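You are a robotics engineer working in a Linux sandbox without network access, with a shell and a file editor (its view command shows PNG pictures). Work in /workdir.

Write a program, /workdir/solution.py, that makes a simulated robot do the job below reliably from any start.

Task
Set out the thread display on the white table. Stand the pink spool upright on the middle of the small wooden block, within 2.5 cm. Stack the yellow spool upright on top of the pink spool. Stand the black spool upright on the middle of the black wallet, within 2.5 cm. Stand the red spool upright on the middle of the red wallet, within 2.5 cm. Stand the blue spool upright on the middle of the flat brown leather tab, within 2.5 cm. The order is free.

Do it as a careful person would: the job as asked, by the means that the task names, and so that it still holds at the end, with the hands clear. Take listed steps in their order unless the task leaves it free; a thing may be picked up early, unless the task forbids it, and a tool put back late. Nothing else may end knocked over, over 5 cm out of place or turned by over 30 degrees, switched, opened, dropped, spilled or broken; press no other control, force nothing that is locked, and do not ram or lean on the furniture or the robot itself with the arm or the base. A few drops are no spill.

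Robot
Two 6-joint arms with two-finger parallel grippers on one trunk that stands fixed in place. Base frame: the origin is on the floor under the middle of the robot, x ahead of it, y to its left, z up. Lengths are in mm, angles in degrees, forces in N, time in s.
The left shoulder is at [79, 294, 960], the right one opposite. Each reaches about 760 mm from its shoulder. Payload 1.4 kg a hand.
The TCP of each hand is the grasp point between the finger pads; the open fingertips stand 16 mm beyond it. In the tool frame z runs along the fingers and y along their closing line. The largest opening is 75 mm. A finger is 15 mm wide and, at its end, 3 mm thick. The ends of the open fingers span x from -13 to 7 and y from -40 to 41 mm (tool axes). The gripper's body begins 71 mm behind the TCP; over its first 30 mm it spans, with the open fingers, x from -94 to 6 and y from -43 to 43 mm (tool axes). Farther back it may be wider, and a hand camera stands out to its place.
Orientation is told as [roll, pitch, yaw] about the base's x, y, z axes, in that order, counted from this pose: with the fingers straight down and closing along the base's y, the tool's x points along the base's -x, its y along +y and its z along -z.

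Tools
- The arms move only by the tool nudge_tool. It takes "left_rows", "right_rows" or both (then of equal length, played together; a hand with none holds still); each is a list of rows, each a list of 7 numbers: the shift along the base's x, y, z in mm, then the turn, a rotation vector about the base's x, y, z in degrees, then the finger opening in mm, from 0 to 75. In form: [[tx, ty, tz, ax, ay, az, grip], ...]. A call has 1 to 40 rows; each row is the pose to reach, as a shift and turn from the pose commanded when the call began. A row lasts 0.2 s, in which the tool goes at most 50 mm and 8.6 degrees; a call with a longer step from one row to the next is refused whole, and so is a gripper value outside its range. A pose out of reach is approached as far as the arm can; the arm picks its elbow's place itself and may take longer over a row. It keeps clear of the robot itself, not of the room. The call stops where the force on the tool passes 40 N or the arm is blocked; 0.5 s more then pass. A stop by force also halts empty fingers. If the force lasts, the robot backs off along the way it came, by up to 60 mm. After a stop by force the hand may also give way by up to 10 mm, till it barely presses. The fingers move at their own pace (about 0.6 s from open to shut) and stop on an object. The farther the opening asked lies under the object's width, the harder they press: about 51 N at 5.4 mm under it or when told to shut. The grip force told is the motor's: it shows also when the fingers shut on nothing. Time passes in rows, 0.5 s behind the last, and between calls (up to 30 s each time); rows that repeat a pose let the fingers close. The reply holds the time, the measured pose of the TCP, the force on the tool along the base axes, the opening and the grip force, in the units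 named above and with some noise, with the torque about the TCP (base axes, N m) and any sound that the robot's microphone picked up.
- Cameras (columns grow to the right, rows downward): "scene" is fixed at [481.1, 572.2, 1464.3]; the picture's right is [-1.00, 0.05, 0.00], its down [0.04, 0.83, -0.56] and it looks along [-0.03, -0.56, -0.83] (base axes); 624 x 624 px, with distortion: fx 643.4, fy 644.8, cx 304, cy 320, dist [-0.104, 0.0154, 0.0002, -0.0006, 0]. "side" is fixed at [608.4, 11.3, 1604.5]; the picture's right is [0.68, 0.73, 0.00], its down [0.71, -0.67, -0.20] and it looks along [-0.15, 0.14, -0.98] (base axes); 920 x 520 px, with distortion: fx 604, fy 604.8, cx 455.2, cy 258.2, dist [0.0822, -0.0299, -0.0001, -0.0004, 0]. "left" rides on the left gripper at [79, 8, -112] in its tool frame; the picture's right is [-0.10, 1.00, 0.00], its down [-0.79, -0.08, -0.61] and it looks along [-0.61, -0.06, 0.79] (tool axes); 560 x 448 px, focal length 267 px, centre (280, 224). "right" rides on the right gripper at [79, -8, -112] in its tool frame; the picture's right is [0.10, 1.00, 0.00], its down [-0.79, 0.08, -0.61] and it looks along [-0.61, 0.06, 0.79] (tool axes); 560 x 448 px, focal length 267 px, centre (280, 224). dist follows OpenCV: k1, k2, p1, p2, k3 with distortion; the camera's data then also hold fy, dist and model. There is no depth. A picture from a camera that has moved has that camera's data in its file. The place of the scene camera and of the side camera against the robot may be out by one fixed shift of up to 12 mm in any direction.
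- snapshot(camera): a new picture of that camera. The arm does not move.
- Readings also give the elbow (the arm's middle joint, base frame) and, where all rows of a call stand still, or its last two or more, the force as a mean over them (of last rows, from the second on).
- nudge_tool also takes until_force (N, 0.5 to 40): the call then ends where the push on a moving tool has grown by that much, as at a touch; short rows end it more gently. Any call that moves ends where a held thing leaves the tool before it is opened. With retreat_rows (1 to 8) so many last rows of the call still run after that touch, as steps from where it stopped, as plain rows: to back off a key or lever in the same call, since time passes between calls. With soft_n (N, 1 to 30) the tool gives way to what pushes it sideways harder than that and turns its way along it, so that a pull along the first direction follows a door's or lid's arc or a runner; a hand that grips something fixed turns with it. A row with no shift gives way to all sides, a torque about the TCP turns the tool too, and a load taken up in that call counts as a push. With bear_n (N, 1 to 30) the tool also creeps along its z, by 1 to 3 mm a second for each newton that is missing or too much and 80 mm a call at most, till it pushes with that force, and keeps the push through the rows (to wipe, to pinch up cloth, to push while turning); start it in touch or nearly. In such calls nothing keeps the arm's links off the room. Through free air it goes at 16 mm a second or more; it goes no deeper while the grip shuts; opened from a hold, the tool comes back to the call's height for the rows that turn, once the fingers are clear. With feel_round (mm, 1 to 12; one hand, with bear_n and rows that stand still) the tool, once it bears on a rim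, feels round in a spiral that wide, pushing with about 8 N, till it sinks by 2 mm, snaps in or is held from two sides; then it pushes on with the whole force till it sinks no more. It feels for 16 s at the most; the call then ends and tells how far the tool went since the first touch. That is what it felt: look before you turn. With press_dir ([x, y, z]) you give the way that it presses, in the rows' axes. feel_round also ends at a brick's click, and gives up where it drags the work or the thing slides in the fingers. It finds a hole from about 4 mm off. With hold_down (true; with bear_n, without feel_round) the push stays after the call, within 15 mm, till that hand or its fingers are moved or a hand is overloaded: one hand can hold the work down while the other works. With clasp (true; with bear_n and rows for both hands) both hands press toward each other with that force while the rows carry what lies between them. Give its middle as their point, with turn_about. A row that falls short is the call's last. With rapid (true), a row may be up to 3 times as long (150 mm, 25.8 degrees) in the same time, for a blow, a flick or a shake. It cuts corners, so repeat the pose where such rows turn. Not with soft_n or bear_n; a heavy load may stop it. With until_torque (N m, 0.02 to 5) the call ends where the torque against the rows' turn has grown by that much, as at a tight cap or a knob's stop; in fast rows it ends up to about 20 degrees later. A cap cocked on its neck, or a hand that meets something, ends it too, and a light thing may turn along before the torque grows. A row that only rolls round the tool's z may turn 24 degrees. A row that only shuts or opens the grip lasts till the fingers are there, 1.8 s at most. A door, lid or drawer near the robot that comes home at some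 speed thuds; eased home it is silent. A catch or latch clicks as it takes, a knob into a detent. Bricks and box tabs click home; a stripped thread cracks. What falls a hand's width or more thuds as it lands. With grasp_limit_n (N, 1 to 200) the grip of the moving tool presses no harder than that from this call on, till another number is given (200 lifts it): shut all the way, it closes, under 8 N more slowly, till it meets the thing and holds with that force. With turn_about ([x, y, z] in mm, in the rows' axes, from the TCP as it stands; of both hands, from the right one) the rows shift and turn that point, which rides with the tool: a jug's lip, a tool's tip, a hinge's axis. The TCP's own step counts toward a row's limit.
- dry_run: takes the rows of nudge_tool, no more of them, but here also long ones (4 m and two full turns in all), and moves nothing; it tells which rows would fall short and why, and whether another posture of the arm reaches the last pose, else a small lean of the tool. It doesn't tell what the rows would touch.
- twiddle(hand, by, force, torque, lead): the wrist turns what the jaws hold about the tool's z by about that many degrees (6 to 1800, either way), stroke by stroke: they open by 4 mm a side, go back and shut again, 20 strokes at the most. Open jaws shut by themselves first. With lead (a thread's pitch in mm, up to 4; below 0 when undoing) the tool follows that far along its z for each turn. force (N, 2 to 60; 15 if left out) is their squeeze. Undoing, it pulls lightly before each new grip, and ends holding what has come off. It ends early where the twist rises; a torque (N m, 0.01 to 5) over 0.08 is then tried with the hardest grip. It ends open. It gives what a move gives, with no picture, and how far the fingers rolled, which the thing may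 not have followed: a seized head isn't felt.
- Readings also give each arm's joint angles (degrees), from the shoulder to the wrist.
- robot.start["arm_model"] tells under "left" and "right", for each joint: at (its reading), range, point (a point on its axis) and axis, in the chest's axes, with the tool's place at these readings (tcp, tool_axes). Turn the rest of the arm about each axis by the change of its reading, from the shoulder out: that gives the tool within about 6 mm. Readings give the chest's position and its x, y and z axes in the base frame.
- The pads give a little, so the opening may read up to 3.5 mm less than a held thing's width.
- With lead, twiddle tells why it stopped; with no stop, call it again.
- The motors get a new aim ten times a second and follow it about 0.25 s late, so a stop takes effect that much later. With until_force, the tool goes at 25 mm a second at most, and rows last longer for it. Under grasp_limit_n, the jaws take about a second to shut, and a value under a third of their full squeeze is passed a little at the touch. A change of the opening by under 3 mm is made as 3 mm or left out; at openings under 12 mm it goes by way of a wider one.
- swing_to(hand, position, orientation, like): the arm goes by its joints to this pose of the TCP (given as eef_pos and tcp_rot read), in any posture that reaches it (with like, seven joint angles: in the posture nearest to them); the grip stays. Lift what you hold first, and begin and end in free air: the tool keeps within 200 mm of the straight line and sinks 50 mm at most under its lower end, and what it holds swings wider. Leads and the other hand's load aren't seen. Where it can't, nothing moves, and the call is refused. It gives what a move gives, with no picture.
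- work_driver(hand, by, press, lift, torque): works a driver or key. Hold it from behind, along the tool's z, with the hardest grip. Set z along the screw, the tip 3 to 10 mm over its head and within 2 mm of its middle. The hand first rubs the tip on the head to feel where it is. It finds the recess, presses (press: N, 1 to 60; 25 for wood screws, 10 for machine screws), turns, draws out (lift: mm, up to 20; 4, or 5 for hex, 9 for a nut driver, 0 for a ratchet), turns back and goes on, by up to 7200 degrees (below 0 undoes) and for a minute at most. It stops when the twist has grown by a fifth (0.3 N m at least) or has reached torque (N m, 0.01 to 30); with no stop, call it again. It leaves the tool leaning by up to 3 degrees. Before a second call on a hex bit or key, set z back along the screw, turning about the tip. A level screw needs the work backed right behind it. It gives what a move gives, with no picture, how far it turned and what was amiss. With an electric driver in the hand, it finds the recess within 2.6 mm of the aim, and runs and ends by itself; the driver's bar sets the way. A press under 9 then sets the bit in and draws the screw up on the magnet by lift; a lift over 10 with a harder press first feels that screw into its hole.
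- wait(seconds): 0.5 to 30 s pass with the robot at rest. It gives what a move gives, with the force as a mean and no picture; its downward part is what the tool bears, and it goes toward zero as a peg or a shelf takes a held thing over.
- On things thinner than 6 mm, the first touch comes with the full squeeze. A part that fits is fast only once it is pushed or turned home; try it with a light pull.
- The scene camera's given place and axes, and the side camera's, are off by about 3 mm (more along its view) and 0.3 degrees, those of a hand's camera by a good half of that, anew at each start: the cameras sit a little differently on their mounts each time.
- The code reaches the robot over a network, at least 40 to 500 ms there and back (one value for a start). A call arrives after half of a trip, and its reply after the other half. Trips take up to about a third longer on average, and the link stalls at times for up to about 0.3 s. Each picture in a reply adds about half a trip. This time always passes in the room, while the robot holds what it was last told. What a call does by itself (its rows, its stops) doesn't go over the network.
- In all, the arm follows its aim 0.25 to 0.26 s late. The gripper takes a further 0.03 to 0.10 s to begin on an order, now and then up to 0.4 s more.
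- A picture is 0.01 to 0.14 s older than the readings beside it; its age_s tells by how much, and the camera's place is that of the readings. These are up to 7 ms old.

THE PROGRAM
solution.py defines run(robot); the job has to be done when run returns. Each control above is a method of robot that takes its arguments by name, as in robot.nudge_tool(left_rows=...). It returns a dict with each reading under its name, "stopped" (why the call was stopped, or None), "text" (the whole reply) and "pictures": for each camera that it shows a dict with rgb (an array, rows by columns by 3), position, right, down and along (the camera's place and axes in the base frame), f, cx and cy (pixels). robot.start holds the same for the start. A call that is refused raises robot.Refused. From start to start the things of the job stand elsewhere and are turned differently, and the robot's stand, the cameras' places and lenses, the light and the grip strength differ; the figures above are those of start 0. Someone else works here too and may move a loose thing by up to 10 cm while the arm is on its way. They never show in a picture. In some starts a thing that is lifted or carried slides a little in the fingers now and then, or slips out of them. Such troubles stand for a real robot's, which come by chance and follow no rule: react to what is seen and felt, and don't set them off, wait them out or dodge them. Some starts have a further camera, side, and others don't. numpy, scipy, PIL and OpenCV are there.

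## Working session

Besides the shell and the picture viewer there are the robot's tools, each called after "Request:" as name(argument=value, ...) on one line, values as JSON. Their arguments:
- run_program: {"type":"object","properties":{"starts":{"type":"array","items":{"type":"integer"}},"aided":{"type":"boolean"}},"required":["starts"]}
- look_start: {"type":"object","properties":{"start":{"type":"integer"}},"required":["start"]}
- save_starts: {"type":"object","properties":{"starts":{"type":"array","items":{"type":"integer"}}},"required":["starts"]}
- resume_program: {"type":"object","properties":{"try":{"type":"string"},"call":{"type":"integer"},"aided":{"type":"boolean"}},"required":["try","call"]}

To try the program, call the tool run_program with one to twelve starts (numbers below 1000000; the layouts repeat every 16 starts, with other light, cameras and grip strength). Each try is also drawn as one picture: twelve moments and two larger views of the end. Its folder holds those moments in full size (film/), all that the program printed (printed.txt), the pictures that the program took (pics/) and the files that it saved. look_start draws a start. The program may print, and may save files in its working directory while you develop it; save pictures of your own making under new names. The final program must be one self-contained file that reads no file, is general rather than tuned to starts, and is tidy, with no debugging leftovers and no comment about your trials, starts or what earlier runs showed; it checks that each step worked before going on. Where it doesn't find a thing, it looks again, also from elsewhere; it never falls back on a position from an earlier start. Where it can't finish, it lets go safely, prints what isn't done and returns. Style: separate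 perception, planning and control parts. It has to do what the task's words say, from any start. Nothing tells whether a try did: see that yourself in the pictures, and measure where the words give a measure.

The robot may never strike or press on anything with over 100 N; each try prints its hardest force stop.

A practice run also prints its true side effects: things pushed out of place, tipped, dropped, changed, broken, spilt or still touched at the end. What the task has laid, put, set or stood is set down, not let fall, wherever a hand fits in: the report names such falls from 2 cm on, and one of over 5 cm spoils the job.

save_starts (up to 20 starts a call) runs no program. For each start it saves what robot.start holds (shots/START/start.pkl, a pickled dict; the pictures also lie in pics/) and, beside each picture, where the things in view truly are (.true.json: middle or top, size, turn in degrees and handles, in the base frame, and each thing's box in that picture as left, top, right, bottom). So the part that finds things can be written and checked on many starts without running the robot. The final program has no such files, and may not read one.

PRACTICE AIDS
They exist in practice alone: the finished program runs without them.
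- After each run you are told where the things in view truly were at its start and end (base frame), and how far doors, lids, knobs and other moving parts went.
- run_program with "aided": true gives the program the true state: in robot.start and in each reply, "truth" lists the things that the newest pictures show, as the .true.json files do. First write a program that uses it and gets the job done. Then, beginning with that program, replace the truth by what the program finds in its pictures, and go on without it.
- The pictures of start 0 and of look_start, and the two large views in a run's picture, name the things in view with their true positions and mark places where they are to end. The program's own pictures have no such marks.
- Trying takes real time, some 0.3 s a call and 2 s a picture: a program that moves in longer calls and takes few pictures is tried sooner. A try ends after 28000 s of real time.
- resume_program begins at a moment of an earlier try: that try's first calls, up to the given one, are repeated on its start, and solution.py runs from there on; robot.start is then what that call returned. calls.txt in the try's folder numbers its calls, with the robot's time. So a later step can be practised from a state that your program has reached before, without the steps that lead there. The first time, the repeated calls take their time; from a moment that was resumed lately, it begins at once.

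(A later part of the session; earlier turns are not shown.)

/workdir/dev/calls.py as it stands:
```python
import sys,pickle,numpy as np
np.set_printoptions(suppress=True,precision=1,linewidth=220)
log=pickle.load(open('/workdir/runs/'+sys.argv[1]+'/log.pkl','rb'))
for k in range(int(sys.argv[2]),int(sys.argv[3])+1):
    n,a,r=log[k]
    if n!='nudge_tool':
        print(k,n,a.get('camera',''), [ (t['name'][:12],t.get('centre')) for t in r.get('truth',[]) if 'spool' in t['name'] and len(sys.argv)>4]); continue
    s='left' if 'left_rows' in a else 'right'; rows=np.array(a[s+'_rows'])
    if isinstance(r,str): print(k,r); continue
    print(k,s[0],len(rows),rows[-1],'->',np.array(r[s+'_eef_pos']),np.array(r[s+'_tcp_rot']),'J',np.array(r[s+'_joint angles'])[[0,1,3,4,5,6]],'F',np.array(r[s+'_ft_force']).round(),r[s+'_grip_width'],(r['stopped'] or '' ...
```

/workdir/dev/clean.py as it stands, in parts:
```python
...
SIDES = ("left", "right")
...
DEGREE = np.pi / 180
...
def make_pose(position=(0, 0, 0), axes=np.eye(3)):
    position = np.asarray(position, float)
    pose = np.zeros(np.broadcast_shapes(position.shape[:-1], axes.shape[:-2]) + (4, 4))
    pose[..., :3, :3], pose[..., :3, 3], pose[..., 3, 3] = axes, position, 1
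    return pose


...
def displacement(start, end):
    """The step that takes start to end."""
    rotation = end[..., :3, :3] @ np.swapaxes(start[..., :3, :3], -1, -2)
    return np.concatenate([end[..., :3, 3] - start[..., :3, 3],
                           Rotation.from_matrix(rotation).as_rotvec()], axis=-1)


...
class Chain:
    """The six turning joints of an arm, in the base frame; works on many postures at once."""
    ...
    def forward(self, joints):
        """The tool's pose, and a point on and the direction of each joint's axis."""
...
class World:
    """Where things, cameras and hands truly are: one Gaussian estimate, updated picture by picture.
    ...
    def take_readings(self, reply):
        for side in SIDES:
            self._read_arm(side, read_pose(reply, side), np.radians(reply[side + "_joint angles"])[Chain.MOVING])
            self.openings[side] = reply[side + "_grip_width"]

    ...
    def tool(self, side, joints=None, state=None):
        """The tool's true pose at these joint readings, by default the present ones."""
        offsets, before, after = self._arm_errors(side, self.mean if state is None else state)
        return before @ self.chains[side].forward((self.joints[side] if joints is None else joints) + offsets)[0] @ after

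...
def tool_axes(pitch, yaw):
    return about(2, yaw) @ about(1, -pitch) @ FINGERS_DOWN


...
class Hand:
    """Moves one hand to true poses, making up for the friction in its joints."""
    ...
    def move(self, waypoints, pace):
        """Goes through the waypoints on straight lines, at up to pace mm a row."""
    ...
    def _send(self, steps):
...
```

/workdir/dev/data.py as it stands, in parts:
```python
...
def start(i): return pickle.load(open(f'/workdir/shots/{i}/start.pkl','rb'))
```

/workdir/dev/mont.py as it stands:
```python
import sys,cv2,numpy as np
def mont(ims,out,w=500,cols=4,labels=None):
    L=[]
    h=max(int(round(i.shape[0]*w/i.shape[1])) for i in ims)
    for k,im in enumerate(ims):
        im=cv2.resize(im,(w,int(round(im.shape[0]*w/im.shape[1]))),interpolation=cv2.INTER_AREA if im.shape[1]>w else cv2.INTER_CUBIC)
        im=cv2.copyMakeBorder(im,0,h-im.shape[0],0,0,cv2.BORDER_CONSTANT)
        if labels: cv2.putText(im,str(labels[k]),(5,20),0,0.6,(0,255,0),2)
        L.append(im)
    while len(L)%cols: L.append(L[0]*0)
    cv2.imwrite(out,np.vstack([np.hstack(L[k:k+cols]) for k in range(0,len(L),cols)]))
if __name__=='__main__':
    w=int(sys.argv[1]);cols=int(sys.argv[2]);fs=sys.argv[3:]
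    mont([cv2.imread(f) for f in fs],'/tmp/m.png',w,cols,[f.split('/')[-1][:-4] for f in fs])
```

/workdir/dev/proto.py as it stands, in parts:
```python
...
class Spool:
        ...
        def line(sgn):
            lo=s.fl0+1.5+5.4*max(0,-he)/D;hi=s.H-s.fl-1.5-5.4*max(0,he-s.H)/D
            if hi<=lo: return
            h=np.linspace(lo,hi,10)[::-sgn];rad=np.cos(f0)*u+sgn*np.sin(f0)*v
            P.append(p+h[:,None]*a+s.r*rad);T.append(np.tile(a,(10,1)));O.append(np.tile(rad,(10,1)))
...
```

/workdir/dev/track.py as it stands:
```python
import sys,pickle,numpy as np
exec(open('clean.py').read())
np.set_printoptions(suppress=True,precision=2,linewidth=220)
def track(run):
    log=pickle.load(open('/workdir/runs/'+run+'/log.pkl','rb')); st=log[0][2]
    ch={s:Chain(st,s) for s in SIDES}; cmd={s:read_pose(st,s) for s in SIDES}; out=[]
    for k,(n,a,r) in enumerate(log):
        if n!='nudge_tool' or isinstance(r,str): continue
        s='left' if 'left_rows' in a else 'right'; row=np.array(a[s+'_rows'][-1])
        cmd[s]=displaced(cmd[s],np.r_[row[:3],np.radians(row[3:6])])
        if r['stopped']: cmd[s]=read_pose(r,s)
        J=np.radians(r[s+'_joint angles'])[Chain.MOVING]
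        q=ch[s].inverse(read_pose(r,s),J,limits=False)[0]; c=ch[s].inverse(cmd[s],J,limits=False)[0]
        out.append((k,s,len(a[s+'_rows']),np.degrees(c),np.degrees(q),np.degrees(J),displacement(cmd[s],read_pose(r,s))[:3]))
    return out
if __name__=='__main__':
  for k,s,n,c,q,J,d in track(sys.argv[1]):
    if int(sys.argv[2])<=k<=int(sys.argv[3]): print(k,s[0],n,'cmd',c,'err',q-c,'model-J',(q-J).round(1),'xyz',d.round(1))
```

Request:
run_program(starts=[2,7], aided=true)

```text
start 2: the program ran to its end; ended at 503 s after 226 calls; force stops 0; side effects: none; picture: runs/012_start2/film.png
truly, at the start (base frame, mm): thread spool middle [428.0, 125.0, 678.0], turned 152.0 degrees; wooden riser block middle [550.0, 220.0, 695.0], turned -142.0 degrees; thread spool middle [412.0, 28.0, 678.0], turned 22.0 degrees; thread spool middle [566.0, 49.0, 678.0], turned -82.0 degrees; leather wallet middle [704.0, 54.0, 662.0], turned -28.0 degrees; thread spool middle [541.0, -84.0, 678.0], turned 65.0 degrees; leather wallet middle [670.0, -70.0, 662.0], turned 180.0 degrees; thread spool middle [424.0, -75.0, 678.0], turned 40.0 degrees; leather cuff tab middle [440.0, -150.0, 651.0], turned 180.0 degrees; trainer middle [592.0, 465.0, 1023.0], turned -52.0 degrees
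truly, at the end (base frame, mm): thread spool middle [428.0, 125.0, 678.0], turned 152.0 degrees; wooden riser block middle [550.0, 220.0, 695.0], turned -142.0 degrees; thread spool middle [412.0, 28.0, 678.0], turned 22.0 degrees; thread spool middle [566.0, 49.0, 678.0], turned -82.0 degrees; leather wallet middle [704.0, 54.0, 662.0], turned -28.0 degrees; thread spool middle [541.0, -84.0, 678.0], turned 65.0 degrees; leather wallet middle [670.0, -70.0, 662.0], turned 180.0 degrees; thread spool middle [424.0, -75.0, 678.0], turned 40.0 degrees; leather cuff tab middle [440.0, -150.0, 651.0], turned 180.0 degrees; slipper middle [615.0, -260.0, 690.0], turned -40.0 degrees; loafer middle [455.0, -360.0, 692.0], turned -48.0 degrees; trainer middle [592.0, 465.0, 1023.0], turned -52.0 degrees
far [22.8 67.1 50.1 17.5 95.3  5.5]
(2, 0.85, 1, 1) [ 3.1  5.8  1.8  1.1  1.1 12.2 11.9] mean 5.3 drift 0.2
(6, 0.85, 1, 1) [6.  7.5 2.1 2.7 0.6 6.7 8.1] mean 4.8 drift 0.2
(6, 0.85, 3, 1) [3.9 2.7 3.6 3.2 2.5 6.5 7. ] mean 4.2 drift 0.2
(12, 0.85, 1, 1) [7.8 1.5 5.  3.9 0.8 8.1 8.4] mean 5.1 drift 0.1
(12, 0.85, 4, 1) [7.  4.5 1.6 4.5 2.3 7.4 6.9] mean 4.9 drift 0.1
(12, 0.5, 4, 1) [ 6.7  3.2  2.4  4.9  6.5 12.3  9.6] mean 6.5 drift 0.1
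(12, 1.2, 4, 1) [5.5 3.2 1.1 3.7 2.1 5.3 5.1] mean 3.7 drift 0.1
(20, 0.85, 5, 1) [6.5 1.4 4.6 5.1 1.8 8.7 9. ] mean 5.3 drift 0.1
near [ 31.3  30.5 105.7  14.7  98.3  13.8]
(2, 0.85, 1, 1) [2.1 2.2 3.  2.  0.9 3.  4.2] mean 2.5 drift 0.1
(6, 0.85, 1, 1) [2.1 2.3 3.8 2.3 2.3 2.2 3.5] mean 2.7 drift 0.1
(6, 0.85, 3, 1) [2.4 2.8 3.  3.3 3.2 3.6 4.7] mean 3.3 drift 0.1
(12, 0.85, 1, 1) [2.5 2.6 1.1 2.1 1.8 3.5 3.6] mean 2.5 drift 0.1
(12, 0.85, 4, 1) [2.8 1.5 2.3 1.  0.9 1.6 2.7] mean 1.8 drift 0.1
(12, 0.5, 4, 1) [3.6 3.3 3.7 3.4 2.2 4.  4.3] mean 3.5 drift 0.1
(12, 1.2, 4, 1) [4.5 1.9 1.7 3.2 2.7 2.9 3.5] mean 2.9 drift 0.1
(20, 0.85, 5, 1) [2.4 2.6 0.9 3.5 2.6 1.9 2.6] mean 2.4 drift 0.1

start 7: the program ran to its end; ended at 578 s after 226 calls; force stops 0; side effects: none; picture: runs/012_start7/film.png
truly, at the start (base frame, mm): thread spool middle [422.0, 110.0, 678.0], turned 155.0 degrees; wooden riser block middle [550.0, 220.0, 695.0], turned -142.0 degrees; thread spool middle [420.0, 41.0, 678.0], turned -39.0 degrees; thread spool middle [530.0, 58.0, 678.0], turned 102.0 degrees; leather wallet middle [670.0, 60.0, 662.0], turned 180.0 degrees; thread spool middle [511.0, -56.0, 678.0], turned -39.0 degrees; leather wallet middle [670.0, -70.0, 662.0], turned 180.0 degrees; thread spool middle [421.0, -53.0, 678.0], turned -119.0 degrees; leather cuff tab middle [440.0, -150.0, 651.0], turned 180.0 degrees; loafer middle [455.0, -360.0, 692.0], turned -48.0 degrees; trainer middle [592.0, 465.0, 1023.0], turned -52.0 degrees; slipper middle [615.0, -260.0, 690.0], turned -40.0 degrees
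truly, at the end (base frame, mm): thread spool middle [422.0, 110.0, 678.0], turned 155.0 degrees; wooden riser block middle [550.0, 220.0, 695.0], turned -142.0 degrees; thread spool middle [420.0, 41.0, 678.0], turned -39.0 degrees; thread spool middle [530.0, 58.0, 678.0], turned 102.0 degrees; leather wallet middle [670.0, 60.0, 662.0], turned 180.0 degrees; thread spool middle [511.0, -56.0, 678.0], turned -39.0 degrees; leather wallet middle [670.0, -70.0, 662.0], turned 180.0 degrees; thread spool middle [421.0, -53.0, 678.0], turned -119.0 degrees; leather cuff tab middle [440.0, -150.0, 651.0], turned 180.0 degrees; slipper middle [615.0, -260.0, 690.0], turned -40.0 degrees; loafer middle [455.0, -360.0, 692.0], turned -48.0 degrees; trainer middle [592.0, 465.0, 1023.0], turned -52.0 degrees
far [22.7 67.3 49.8 18.  95.2  5.7]
(2, 0.85, 1, 1) [ 2.9  5.9  4.2  3.3  4.4 11.6 14.1] mean 6.6 drift 0.3
(6, 0.85, 1, 1) [8.3 5.9 4.3 1.6 3.  9.1 9.8] mean 6.0 drift 0.2
(6, 0.85, 3, 1) [8.4 2.8 6.3 3.9 3.6 8.3 9.3] mean 6.1 drift 0.1
(12, 0.85, 1, 1) [8.1 5.9 3.7 1.5 2.2 8.8 7.6] mean 5.4 drift 0.2
(12, 0.85, 4, 1) [7.4 3.1 9.6 1.5 1.3 8.7 9.2] mean 5.8 drift 0.2
(12, 0.5, 4, 1) [10.7  6.1  4.   5.2  1.8 11.7 14.2] mean 7.7 drift 0.2
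(12, 1.2, 4, 1) [10.7  3.7  1.5  2.6  2.6  4.7  4.5] mean 4.4 drift 0.1
(20, 0.85, 5, 1) [6.3 1.7 7.7 1.3 0.4 8.  8.3] mean 4.8 drift 0.2
near [ 31.   30.9 105.   14.8  98.   13.8]
(2, 0.85, 1, 1) [3.  2.2 1.1 1.2 1.5 3.6 4.4] mean 2.4 drift 0.1
(6, 0.85, 1, 1) [3.2 1.7 3.9 3.1 4.2 2.  3.2] mean 3.0 drift 0.1
(6, 0.85, 3, 1) [1.9 2.4 4.  3.3 2.  1.8 3.3] mean 2.7 drift 0.1
(12, 0.85, 1, 1) [1.6 2.5 1.2 1.5 1.5 2.7 2.5] mean 1.9 drift 0.1
(12, 0.85, 4, 1) [2.1 2.5 2.3 3.1 2.9 2.8 3.7] mean 2.8 drift 0.2
(12, 0.5, 4, 1) [2.2 1.3 3.  2.2 0.8 4.9 5.6] mean 2.8 drift 0.1
(12, 1.2, 4, 1) [3.3 2.4 1.2 2.9 1.1 2.3 2.1] mean 2.2 drift 0.1
(20, 0.85, 5, 1) [1.6 1.9 1.9 1.3 2.2 1.  1.3] mean 1.6 drift 0.1
```

```bash
cd /workdir && python3 - <<'E'
import pickle,numpy as np,matplotlib
E
python3 - <<'E'
import pickle,numpy as np,cv2
np.set_printoptions(suppress=True,precision=2,linewidth=220)
ims=[]
for s in (2,7):
    out=pickle.load(open(f'/workdir/runs/012_start{s}/out.pkl','rb'))
    for half in (out[:56],out[56:]):
        D=np.degrees([o[3]+o[4] for o in half]); E=np.degrees([o[5] for o in half]); R=np.array([o[0] for o in half])
        row=[]
        for j in range(6):
            im=np.full((240,240,3),255,np.uint8); cv2.line(im,(120,0),(120,240),(200,200,200)); cv2.line(im,(0,120),(240,120),(200,200,200))
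            for t in (-1,1): cv2.line(im,(0,120+60*t),(240,120+60*t),(230,230,230))
            for d,e,r in zip(D[:,j],E[:,j],R): cv2.circle(im,(int(120+np.clip(d,-3.9,3.9)*30),int(120-e*60)),2,(0,0,255) if r<3 else (0,160,0) if r<7 else (255,0,0),-1)
            cv2.rectangle(im,(0,0),(239,239),(0,0,0)); row.append(im)
        ims.append(np.hstack(row))
cv2.imwrite('/tmp/m.png',np.vstack(ims))
E
```

```text
Traceback (most recent call last):
  File "<stdin>", line 1, in <module>
ModuleNotFoundError: No module named 'matplotlib'
```

View /tmp/m.png

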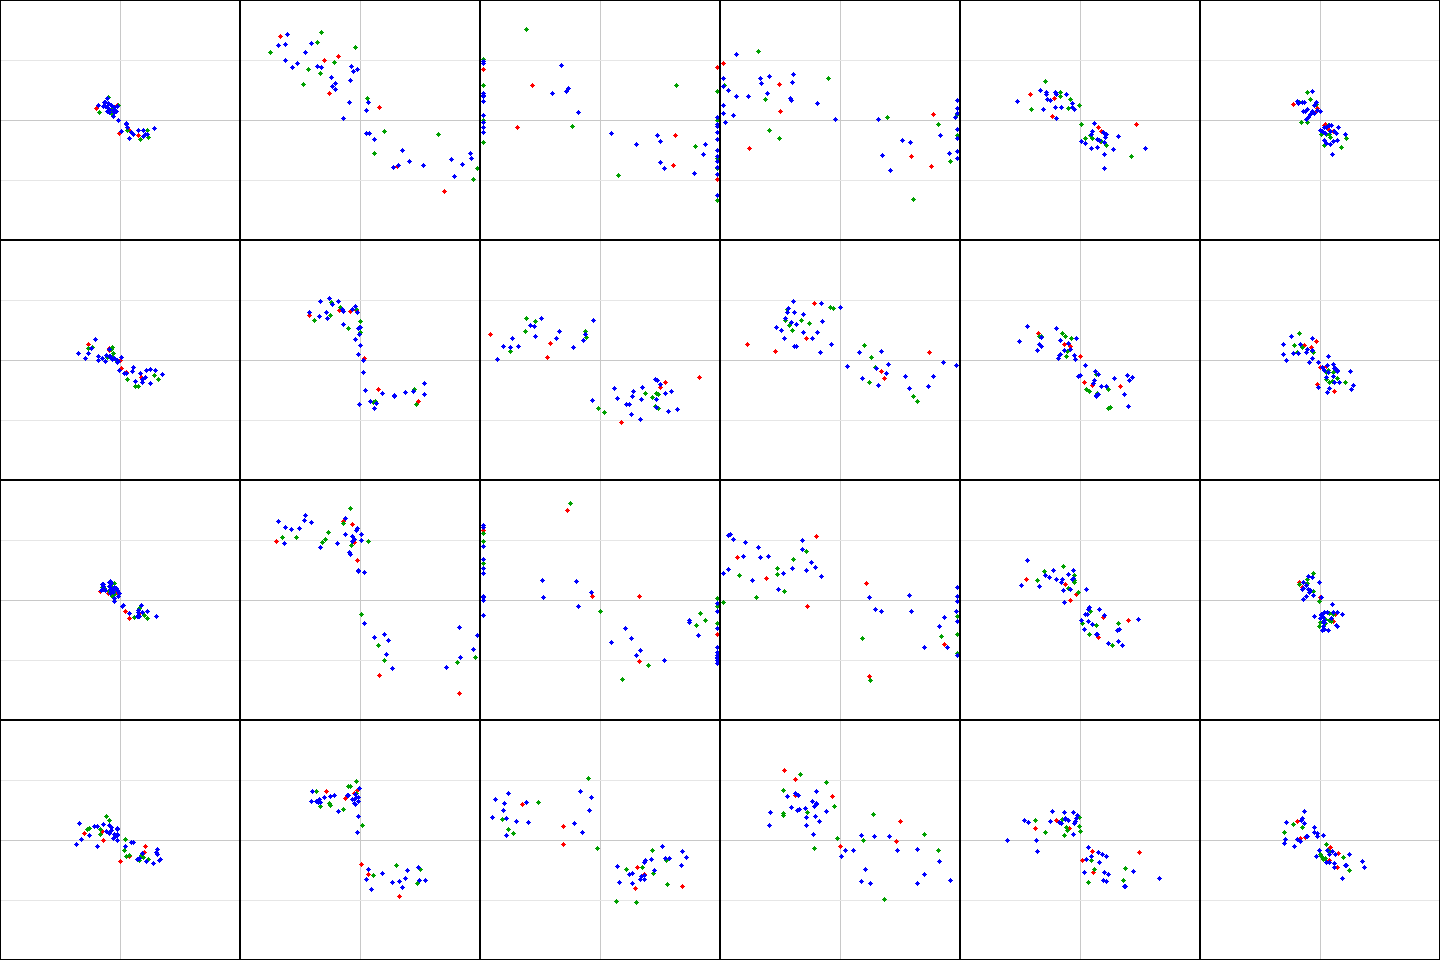

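```bash
cd /workdir && cat dev/clean.py > solution.py && cat >> solution.py <<'E'
np.set_printoptions(suppress=True,precision=1,linewidth=220)
def run(robot):
    w=World(robot.start); h=Hand(robot,w,'right'); ch=w.chains['right']; Hand.FRICTION=np.zeros(6)+1e-9
    h.move([make_pose([660,-60,150],tool_axes(45*DEGREE,15*DEGREE))],20)
    def to(q,n):
        Q=h.command+np.outer(np.arange(0,n+1)/n,q-h.command); P=ch.forward(Q)[0]; h.command=q
        try: h._send(displacement(P[0],P[1:]))
        except Setback as e: print(e)
        a=w.tool('right'); j=w.joints['right']; w.take_readings(robot.wait(seconds=1.5)); d=np.linalg.norm(displacement(a,w.tool('right'))[:3])
        print(n,np.degrees(q[1:4]),'err',np.degrees(j-q)[1:4],'xyz',displacement(ch.forward(q)[0],ch.forward(j)[0])[:3],'drift %.1f'%d)
    q0=h.command.copy()
    def at(e): d=np.radians(e)-q0[2]; return q0+d*np.array([0,-.5,1,-.5,0,0])
    for e in (44,40,36,33,30,27,24,21,18,24,30,40): to(at(e),5)
    for e in (25,40,30,45): to(at(e),5)
    for e in (25,40,30,45): to(at(e),20)
E
```

```text
(no output)
```

Request:
run_program(starts=[2], aided=true)

```text
start 2: the program ran to its end; ended at 92 s after 41 calls; force stops 0; side effects: none; picture: runs/013_start2/film.png
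truly, at the start (base frame, mm): thread spool middle [428.0, 125.0, 678.0], turned 152.0 degrees; wooden riser block middle [550.0, 220.0, 695.0], turned -142.0 degrees; thread spool middle [412.0, 28.0, 678.0], turned 22.0 degrees; thread spool middle [566.0, 49.0, 678.0], turned -82.0 degrees; leather wallet middle [704.0, 54.0, 662.0], turned -28.0 degrees; thread spool middle [541.0, -84.0, 678.0], turned 65.0 degrees; leather wallet middle [670.0, -70.0, 662.0], turned 180.0 degrees; thread spool middle [424.0, -75.0, 678.0], turned 40.0 degrees; leather cuff tab middle [440.0, -150.0, 651.0], turned 180.0 degrees; trainer middle [592.0, 465.0, 1023.0], turned -52.0 degrees
truly, at the end (base frame, mm): thread spool middle [428.0, 125.0, 678.0], turned 152.0 degrees; wooden riser block middle [550.0, 220.0, 695.0], turned -142.0 degrees; thread spool middle [412.0, 28.0, 678.0], turned 22.0 degrees; thread spool middle [566.0, 49.0, 678.0], turned -82.0 degrees; leather wallet middle [704.0, 54.0, 662.0], turned -28.0 degrees; thread spool middle [541.0, -84.0, 678.0], turned 65.0 degrees; leather wallet middle [670.0, -70.0, 662.0], turned 180.0 degrees; thread spool middle [424.0, -75.0, 678.0], turned 40.0 degrees; leather cuff tab middle [440.0, -150.0, 651.0], turned 180.0 degrees; slipper middle [615.0, -260.0, 690.0], turned -40.0 degrees; loafer middle [455.0, -360.0, 692.0], turned -48.0 degrees; trainer middle [592.0, 465.0, 1023.0], turned -52.0 degrees
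5 [70.5 44.  20.8] err [-0.9  0.8 -0.6] xyz [0.6 1.2 6.2] drift 0.1
5 [72.5 40.  22.8] err [-0.8  0.7 -0.6] xyz [0.9 1.3 5.6] drift 0.2
5 [74.5 36.  24.8] err [-0.5  0.1 -0.3] xyz [1.6 1.2 5.8] drift 0.1
5 [76.  33.  26.3] err [-0.2 -0.7  0.2] xyz [2.1 1.4 6.2] drift 0.2
5 [77.5 30.  27.8] err [-0.7  0.5 -0.3] xyz [0.7 1.1 5. ] drift 0.2
5 [79.  27.  29.3] err [-0.1 -0.   0.2] xyz [-0.4  0.4  1. ] drift 2.9
5 [80.5 24.  30.8] err [ 0.1  1.4 -0.3] xyz [-3.9 -1.2 -9.5] drift 0.1
5 [82.  21.  32.3] err [ 0.7 -0.5  0.7] xyz [-2.7 -0.9 -6.7] drift 3.9
5 [83.5 18.  33.8] err [ 0.3  1.2 -0.4] xyz [ -3.4  -1.5 -10.5] drift 0.2
5 [80.5 24.  30.8] err [-2.   2.1 -1.8] xyz [ 3.9  1.7 12.6] drift 1.2
5 [77.5 30.  27.8] err [-2.6  2.3 -1.8] xyz [ 4.1  2.  17.8] drift 8.1
5 [72.5 40.  22.8] err [-1.   1.6 -1.1] xyz [-0.  -0.3  2.8] drift 1.2
5 [80.  25.  30.3] err [ 0.4 -0.   1.2] xyz [-4.5 -2.6 -6.8] drift 4.3
5 [72.5 40.  22.8] err [-0.5  1.1 -1.6] xyz [2.4 0.5 1.8] drift 1.7
5 [77.5 30.  27.8] err [ 0.1 -0.7  0.7] xyz [-0.1 -0.2  2.3] drift 0.6
5 [70.  45.  20.3] err [ 0.8  0.7 -0.6] xyz [ -3.1  -1.5 -12.2] drift 1.9
20 [80.  25.  30.3] err [ 1.1 -0.9  0.8] xyz [-2.2 -1.  -7.9] drift 3.9
20 [72.5 40.  22.8] err [-0.1  0.3 -0.3] xyz [ 0.1 -0.  -0.2] drift 0.1
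20 [77.5 30.  27.8] err [-1.   0.8 -0.4] xyz [1.1 0.2 6.7] drift 0.2
20 [70.  45.  20.3] err [ 1.3 -1.1  0.6] xyz [-1.  -0.5 -8.8] drift 0.1
```

```bash
cd /workdir/dev && python3 - <<'E'
from track import *
for s in (0,3,4,5,6,7,8):
  T=track(f'007_start{s}')
  for sd in SIDES:
    R=[t for t in T if t[1]==sd]
    if len(R)<15: continue
    st=pickle.load(open(f'/workdir/shots/{s}/start.pkl','rb')); ch=Chain(st,sd)
    q=np.array([t[4] for t in R]); e=(q-np.array([t[3] for t in R]))[1:]; d=np.diff(q,axis=0); n=np.array([t[2] for t in R])[1:]
    reach=np.linalg.norm((ch.forward(np.radians(q[1:]))[0][:,:3,3]-ch.points[0])[:,:2],axis=1)
    line=''
    for j in range(6):
        for sel in ([reach<500,reach>=500] if j in(1,2) else [reach>0]):
            ok=sel&(n<11)&(np.abs(d[:,j])>0.25)
            p,m=e[ok&(d[:,j]>0),j],e[ok&(d[:,j]<0),j]
            line+=' J%d %.2f'%(j,(np.median(m)-np.median(p))/2) if len(p)>1 and len(m)>1 else ' J%d  -- '%j
    print(s,sd[0],line)
E
```

```text
0 r  J0 0.19 J1  --  J1 0.91 J2  --  J2 0.27 J3 0.24 J4 0.23 J5 0.23
3 l  J0 0.19 J1 0.76 J1 0.90 J2 0.53 J2 0.36 J3 0.35 J4 0.24 J5 0.17
3 r  J0 0.19 J1 0.57 J1  --  J2 0.46 J2 0.16 J3 0.40 J4 0.28 J5 0.18
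4 l  J0 0.21 J1 0.67 J1 0.90 J2 0.40 J2 0.30 J3 0.44 J4 0.31 J5 0.26
4 r  J0 0.17 J1 0.52 J1 0.88 J2 0.54 J2 0.19 J3 0.28 J4 0.30 J5 0.26
5 l  J0 0.15 J1 0.63 J1 0.84 J2 0.34 J2 0.38 J3 0.38 J4 0.24 J5 0.22
5 r  J0 0.20 J1 0.52 J1 0.88 J2 0.41 J2 0.44 J3 0.33 J4  --  J5 0.18
6 l  J0 0.19 J1 0.56 J1 0.95 J2 0.33 J2 0.32 J3 0.28 J4 0.28 J5 0.21
6 r  J0  --  J1 0.43 J1  --  J2 0.49 J2  --  J3 0.33 J4  --  J5  -- 
7 l  J0 0.14 J1 0.87 J1 0.95 J2 0.21 J2 0.32 J3 0.31 J4 0.21 J5 0.14
7 r  J0 0.13 J1  --  J1 0.81 J2  --  J2 0.37 J3 0.13 J4 0.18 J5 0.19
8 l  J0 0.17 J1 0.80 J1 0.95 J2 0.37 J2 0.31 J3 0.36 J4 0.29 J5 0.29
8 r  J0 0.25 J1 0.69 J1 0.84 J2 0.77 J2 0.37 J3 0.38 J4 0.29 J5 0.32
```

```bash
cd /workdir/dev && W=900 C=2 timeout 900 python3 replay.py 007_start4 234 235 236 237 > /tmp/r.txt; tail -3 /tmp/r.txt | cut -c1-200
```

```text
   [232] left tcp [561.9 217.5 232.8] woob:93/27 redw:86/99 blaw:92/99 pins:95/87 yels:93/99
   [237] left tcp [322.2 241.2 255.6] woob:88/88 redw:79/89 blaw:81/86 leat:73/63 blus:84/99 pins:78/22
   [237] right tcp [ 320.7 -238.9  251.5] woob:85/46 redw:84/99 blaw:84/99 leat:87/74 blus:87/99
```

View /tmp/m.png

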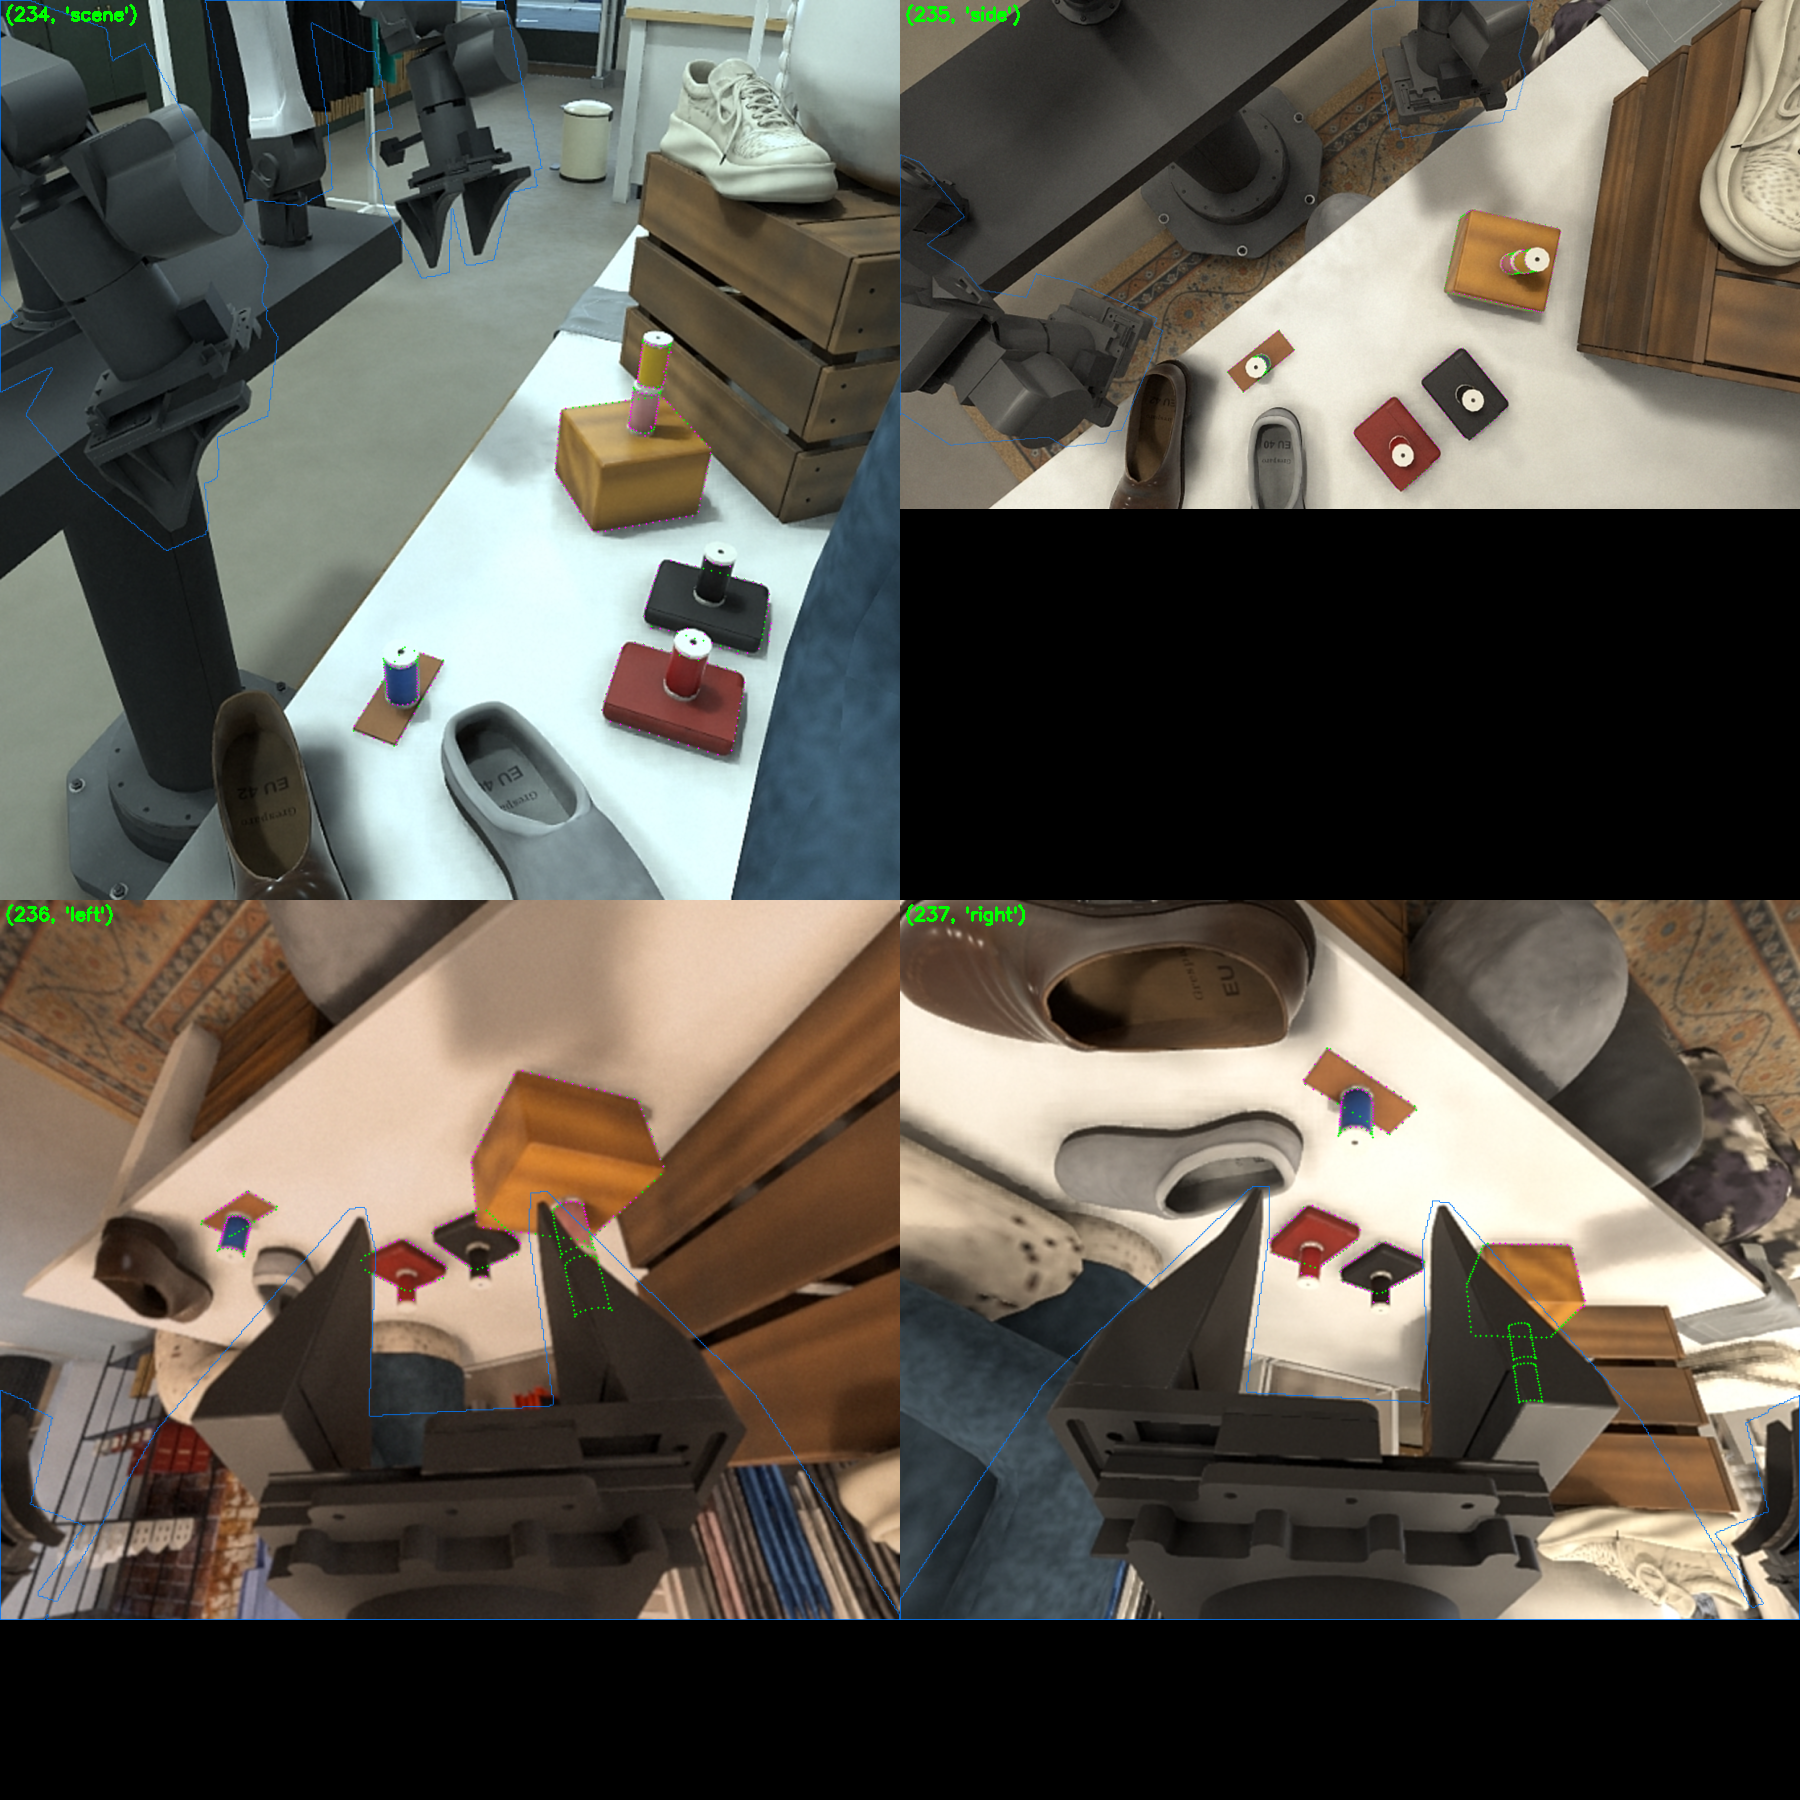

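```bash
cd /workdir/dev && W=800 C=2 timeout 900 python3 replay.py 007_start0 16 39 60 62 > /tmp/r.txt; python3 calls.py 007_start0 60 66 t | cut -c1-250
```

```text
60 snapshot right [('thread spool', [470.0, 180.0, 678.0]), ('thread spool', [463.0, 67.0, 678.0]), ('thread spool', [574.0, 120.0, 678.0]), ('thread spool', [715.0, -25.0, 711.0]), ('thread spool', [470.0, -20.0, 678.0])]
61 r 5 [ 0.5 -2.8 -7.1 -0.1 -0.4 -1.1 18. ] -> [716.7 -23.2 740.5] [  4.8 -68.5  14. ] J [ 23.6  84.1  47.6 -20.2  94.1   3.5] F [-6. -4.  3.] 28.6 
62 snapshot right [('thread spool', [470.0, 180.0, 678.0]), ('thread spool', [463.0, 67.0, 678.0]), ('thread spool', [574.0, 120.0, 678.0]), ('thread spool', [719.0, -24.0, 716.0]), ('thread spool', [470.0, -20.0, 678.0])]
63 r 2 [ 0.  0.  0.  0.  0.  0. 36.] -> [717.5 -24.  740.7] [  4.8 -68.5  14. ] J [ 23.5  84.   47.6 -20.1  94.1   3.5] F [ 0.  0. -1.] 36.4 
64 r 2 [ 0.  0.  0.  0.  0.  0. 60.] -> [717.5 -24.1 740.7] [  4.8 -68.5  14. ] J [ 23.5  84.   47.6 -20.1  94.1   3.5] F [ 0. -0. -0.] 60.5 
65 r 7 [-0.5 -0.2 59.6 -0.1  0.3  0.  60. ] -> [716.2 -23.6 786.9] [  4.7 -68.2  14.2] J [ 23.6  76.3  52.2 -16.7  94.1   3.5] F [ 8.  3. -3.] 60.5 
66 snapshot right [('thread spool', [470.0, 180.0, 678.0]), ('thread spool', [463.0, 67.0, 678.0]), ('thread spool', [574.0, 120.0, 678.0]), ('thread spool', [751.0, -5.0, 688.0]), ('thread spool', [470.0, -20.0, 678.0])]
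```

View /tmp/m.png

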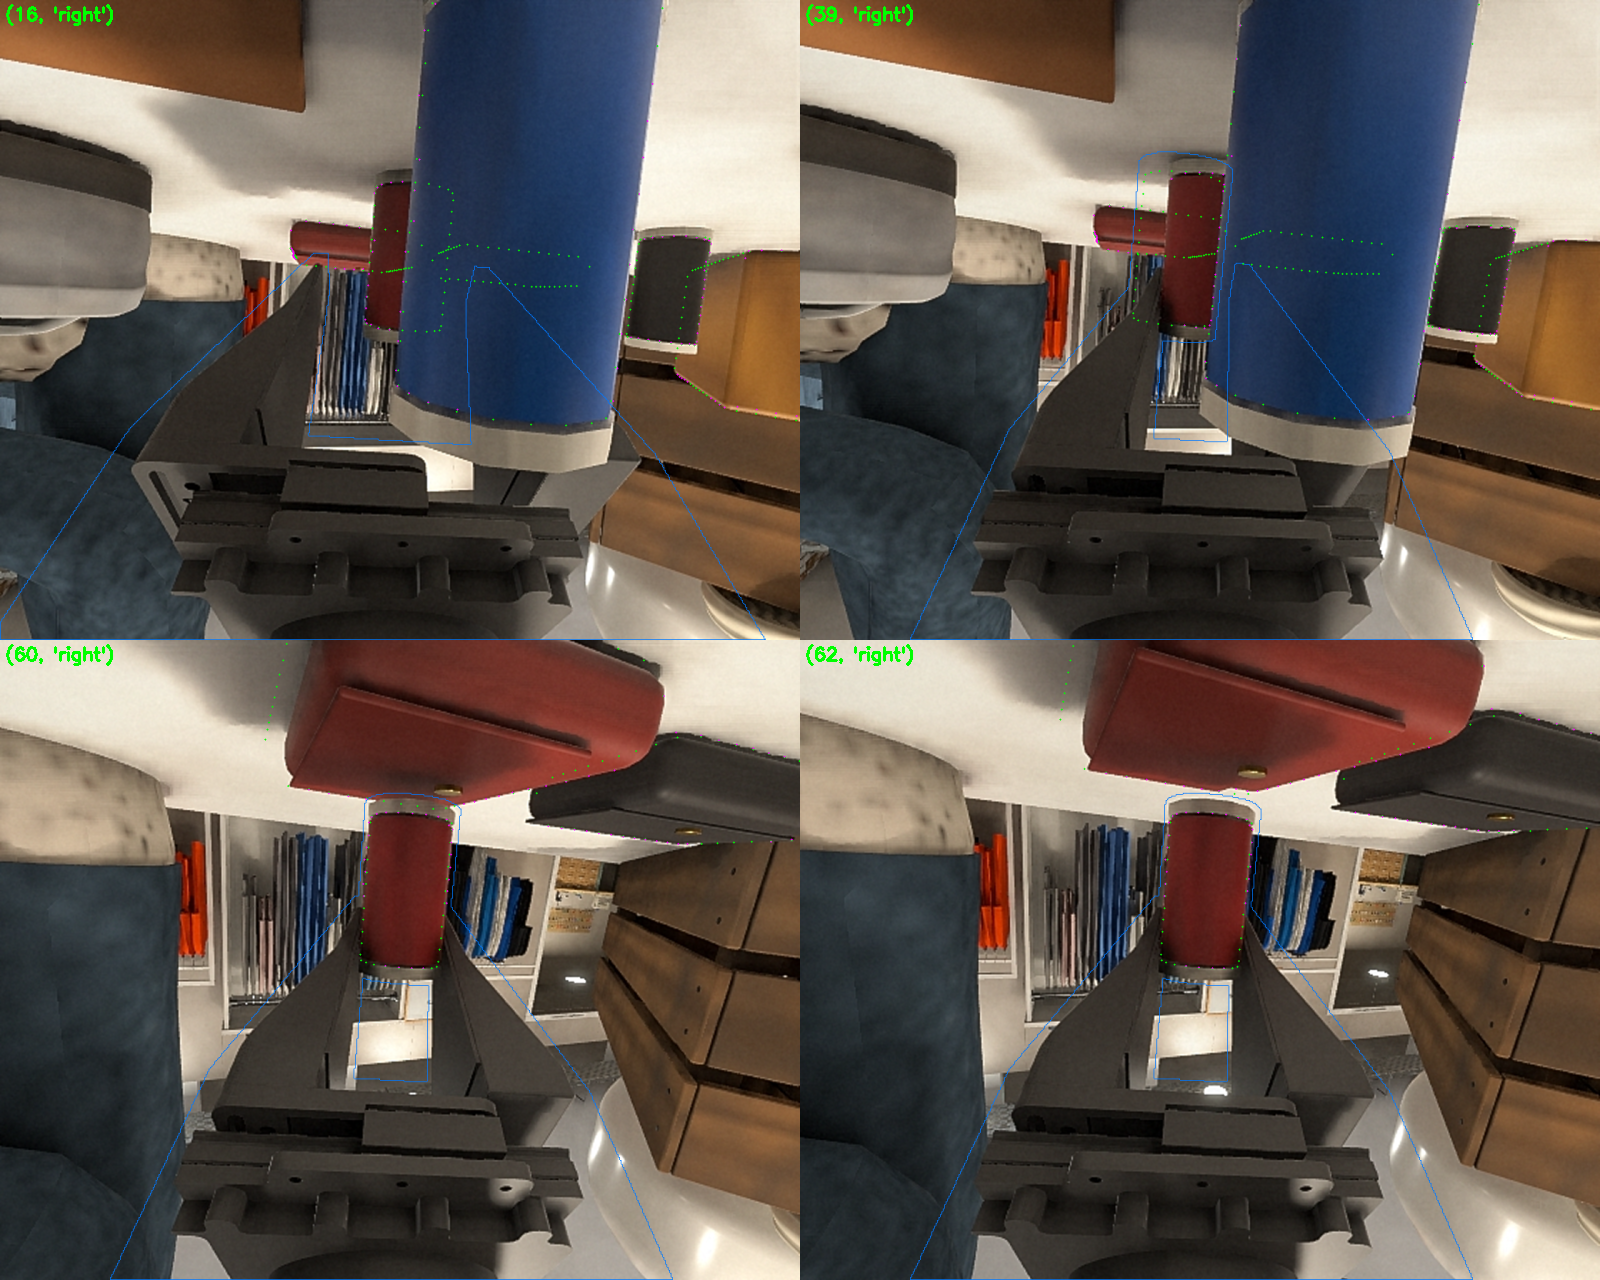

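```bash
cd /workdir/dev && cat > logs.py <<'E'
import pickle,glob,cv2,numpy as np
def load(run):
    d='/workdir/runs/'+run; log=pickle.load(open(d+'/log.pkl','rb'))
    files=iter([f for f in sorted(glob.glob(d+'/pics/*.png'),key=lambda f:int(f.split('/')[-1].split('_')[0])) if '/000_' not in f])
    for k,(n,a,r) in enumerate(log):
        for c,p in (r.get('pictures',{}) if isinstance(r,dict) else {}).items():
            f=next(files) if k else d+'/pics/000_%s.png'%c; assert f.endswith(c+'.png'),(f,c,k)
            p['rgb']=cv2.imread(f)[...,::-1].copy()
    return log
E
python3 - <<'E'
import pickle
log=pickle.load(open('/workdir/runs/007_start4/log.pkl','rb'))
print(log[0][2]['truth'][:2]); print([t['name'] for t in log[22][2]['truth']],[t['name'] for t in log[21][2].get('truth',[])]); print(log[22][2]['pictures'])
E
```

```text
[{'name': 'thread spool', 'centre': [430.0, 99.0, 678.0], 'size': [30.0, 29.0, 56.0], 'yaw': -19.0, 'tilt': 0, 'foot_top_z': [650.0, 706.0]}, {'name': 'wooden riser block', 'centre': [550.0, 220.0, 695.0], 'size': [130.0, 120.0, 90.0], 'yaw': -142.0, 'tilt': 0, 'foot_top_z': [650.0, 740.0]}]
['thread spool', 'wooden riser block', 'thread spool', 'thread spool', 'leather wallet', 'thread spool', 'leather wallet', 'thread spool', 'leather cuff tab', 'slipper', 'loafer', 'trainer'] ['thread spool', 'wooden riser block', 'thread spool', 'thread spool', 'leather wallet', 'thread spool', 'leather wallet', 'thread spool', 'leather cuff tab', 'slipper', 'trainer', 'loafer']
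{}
```

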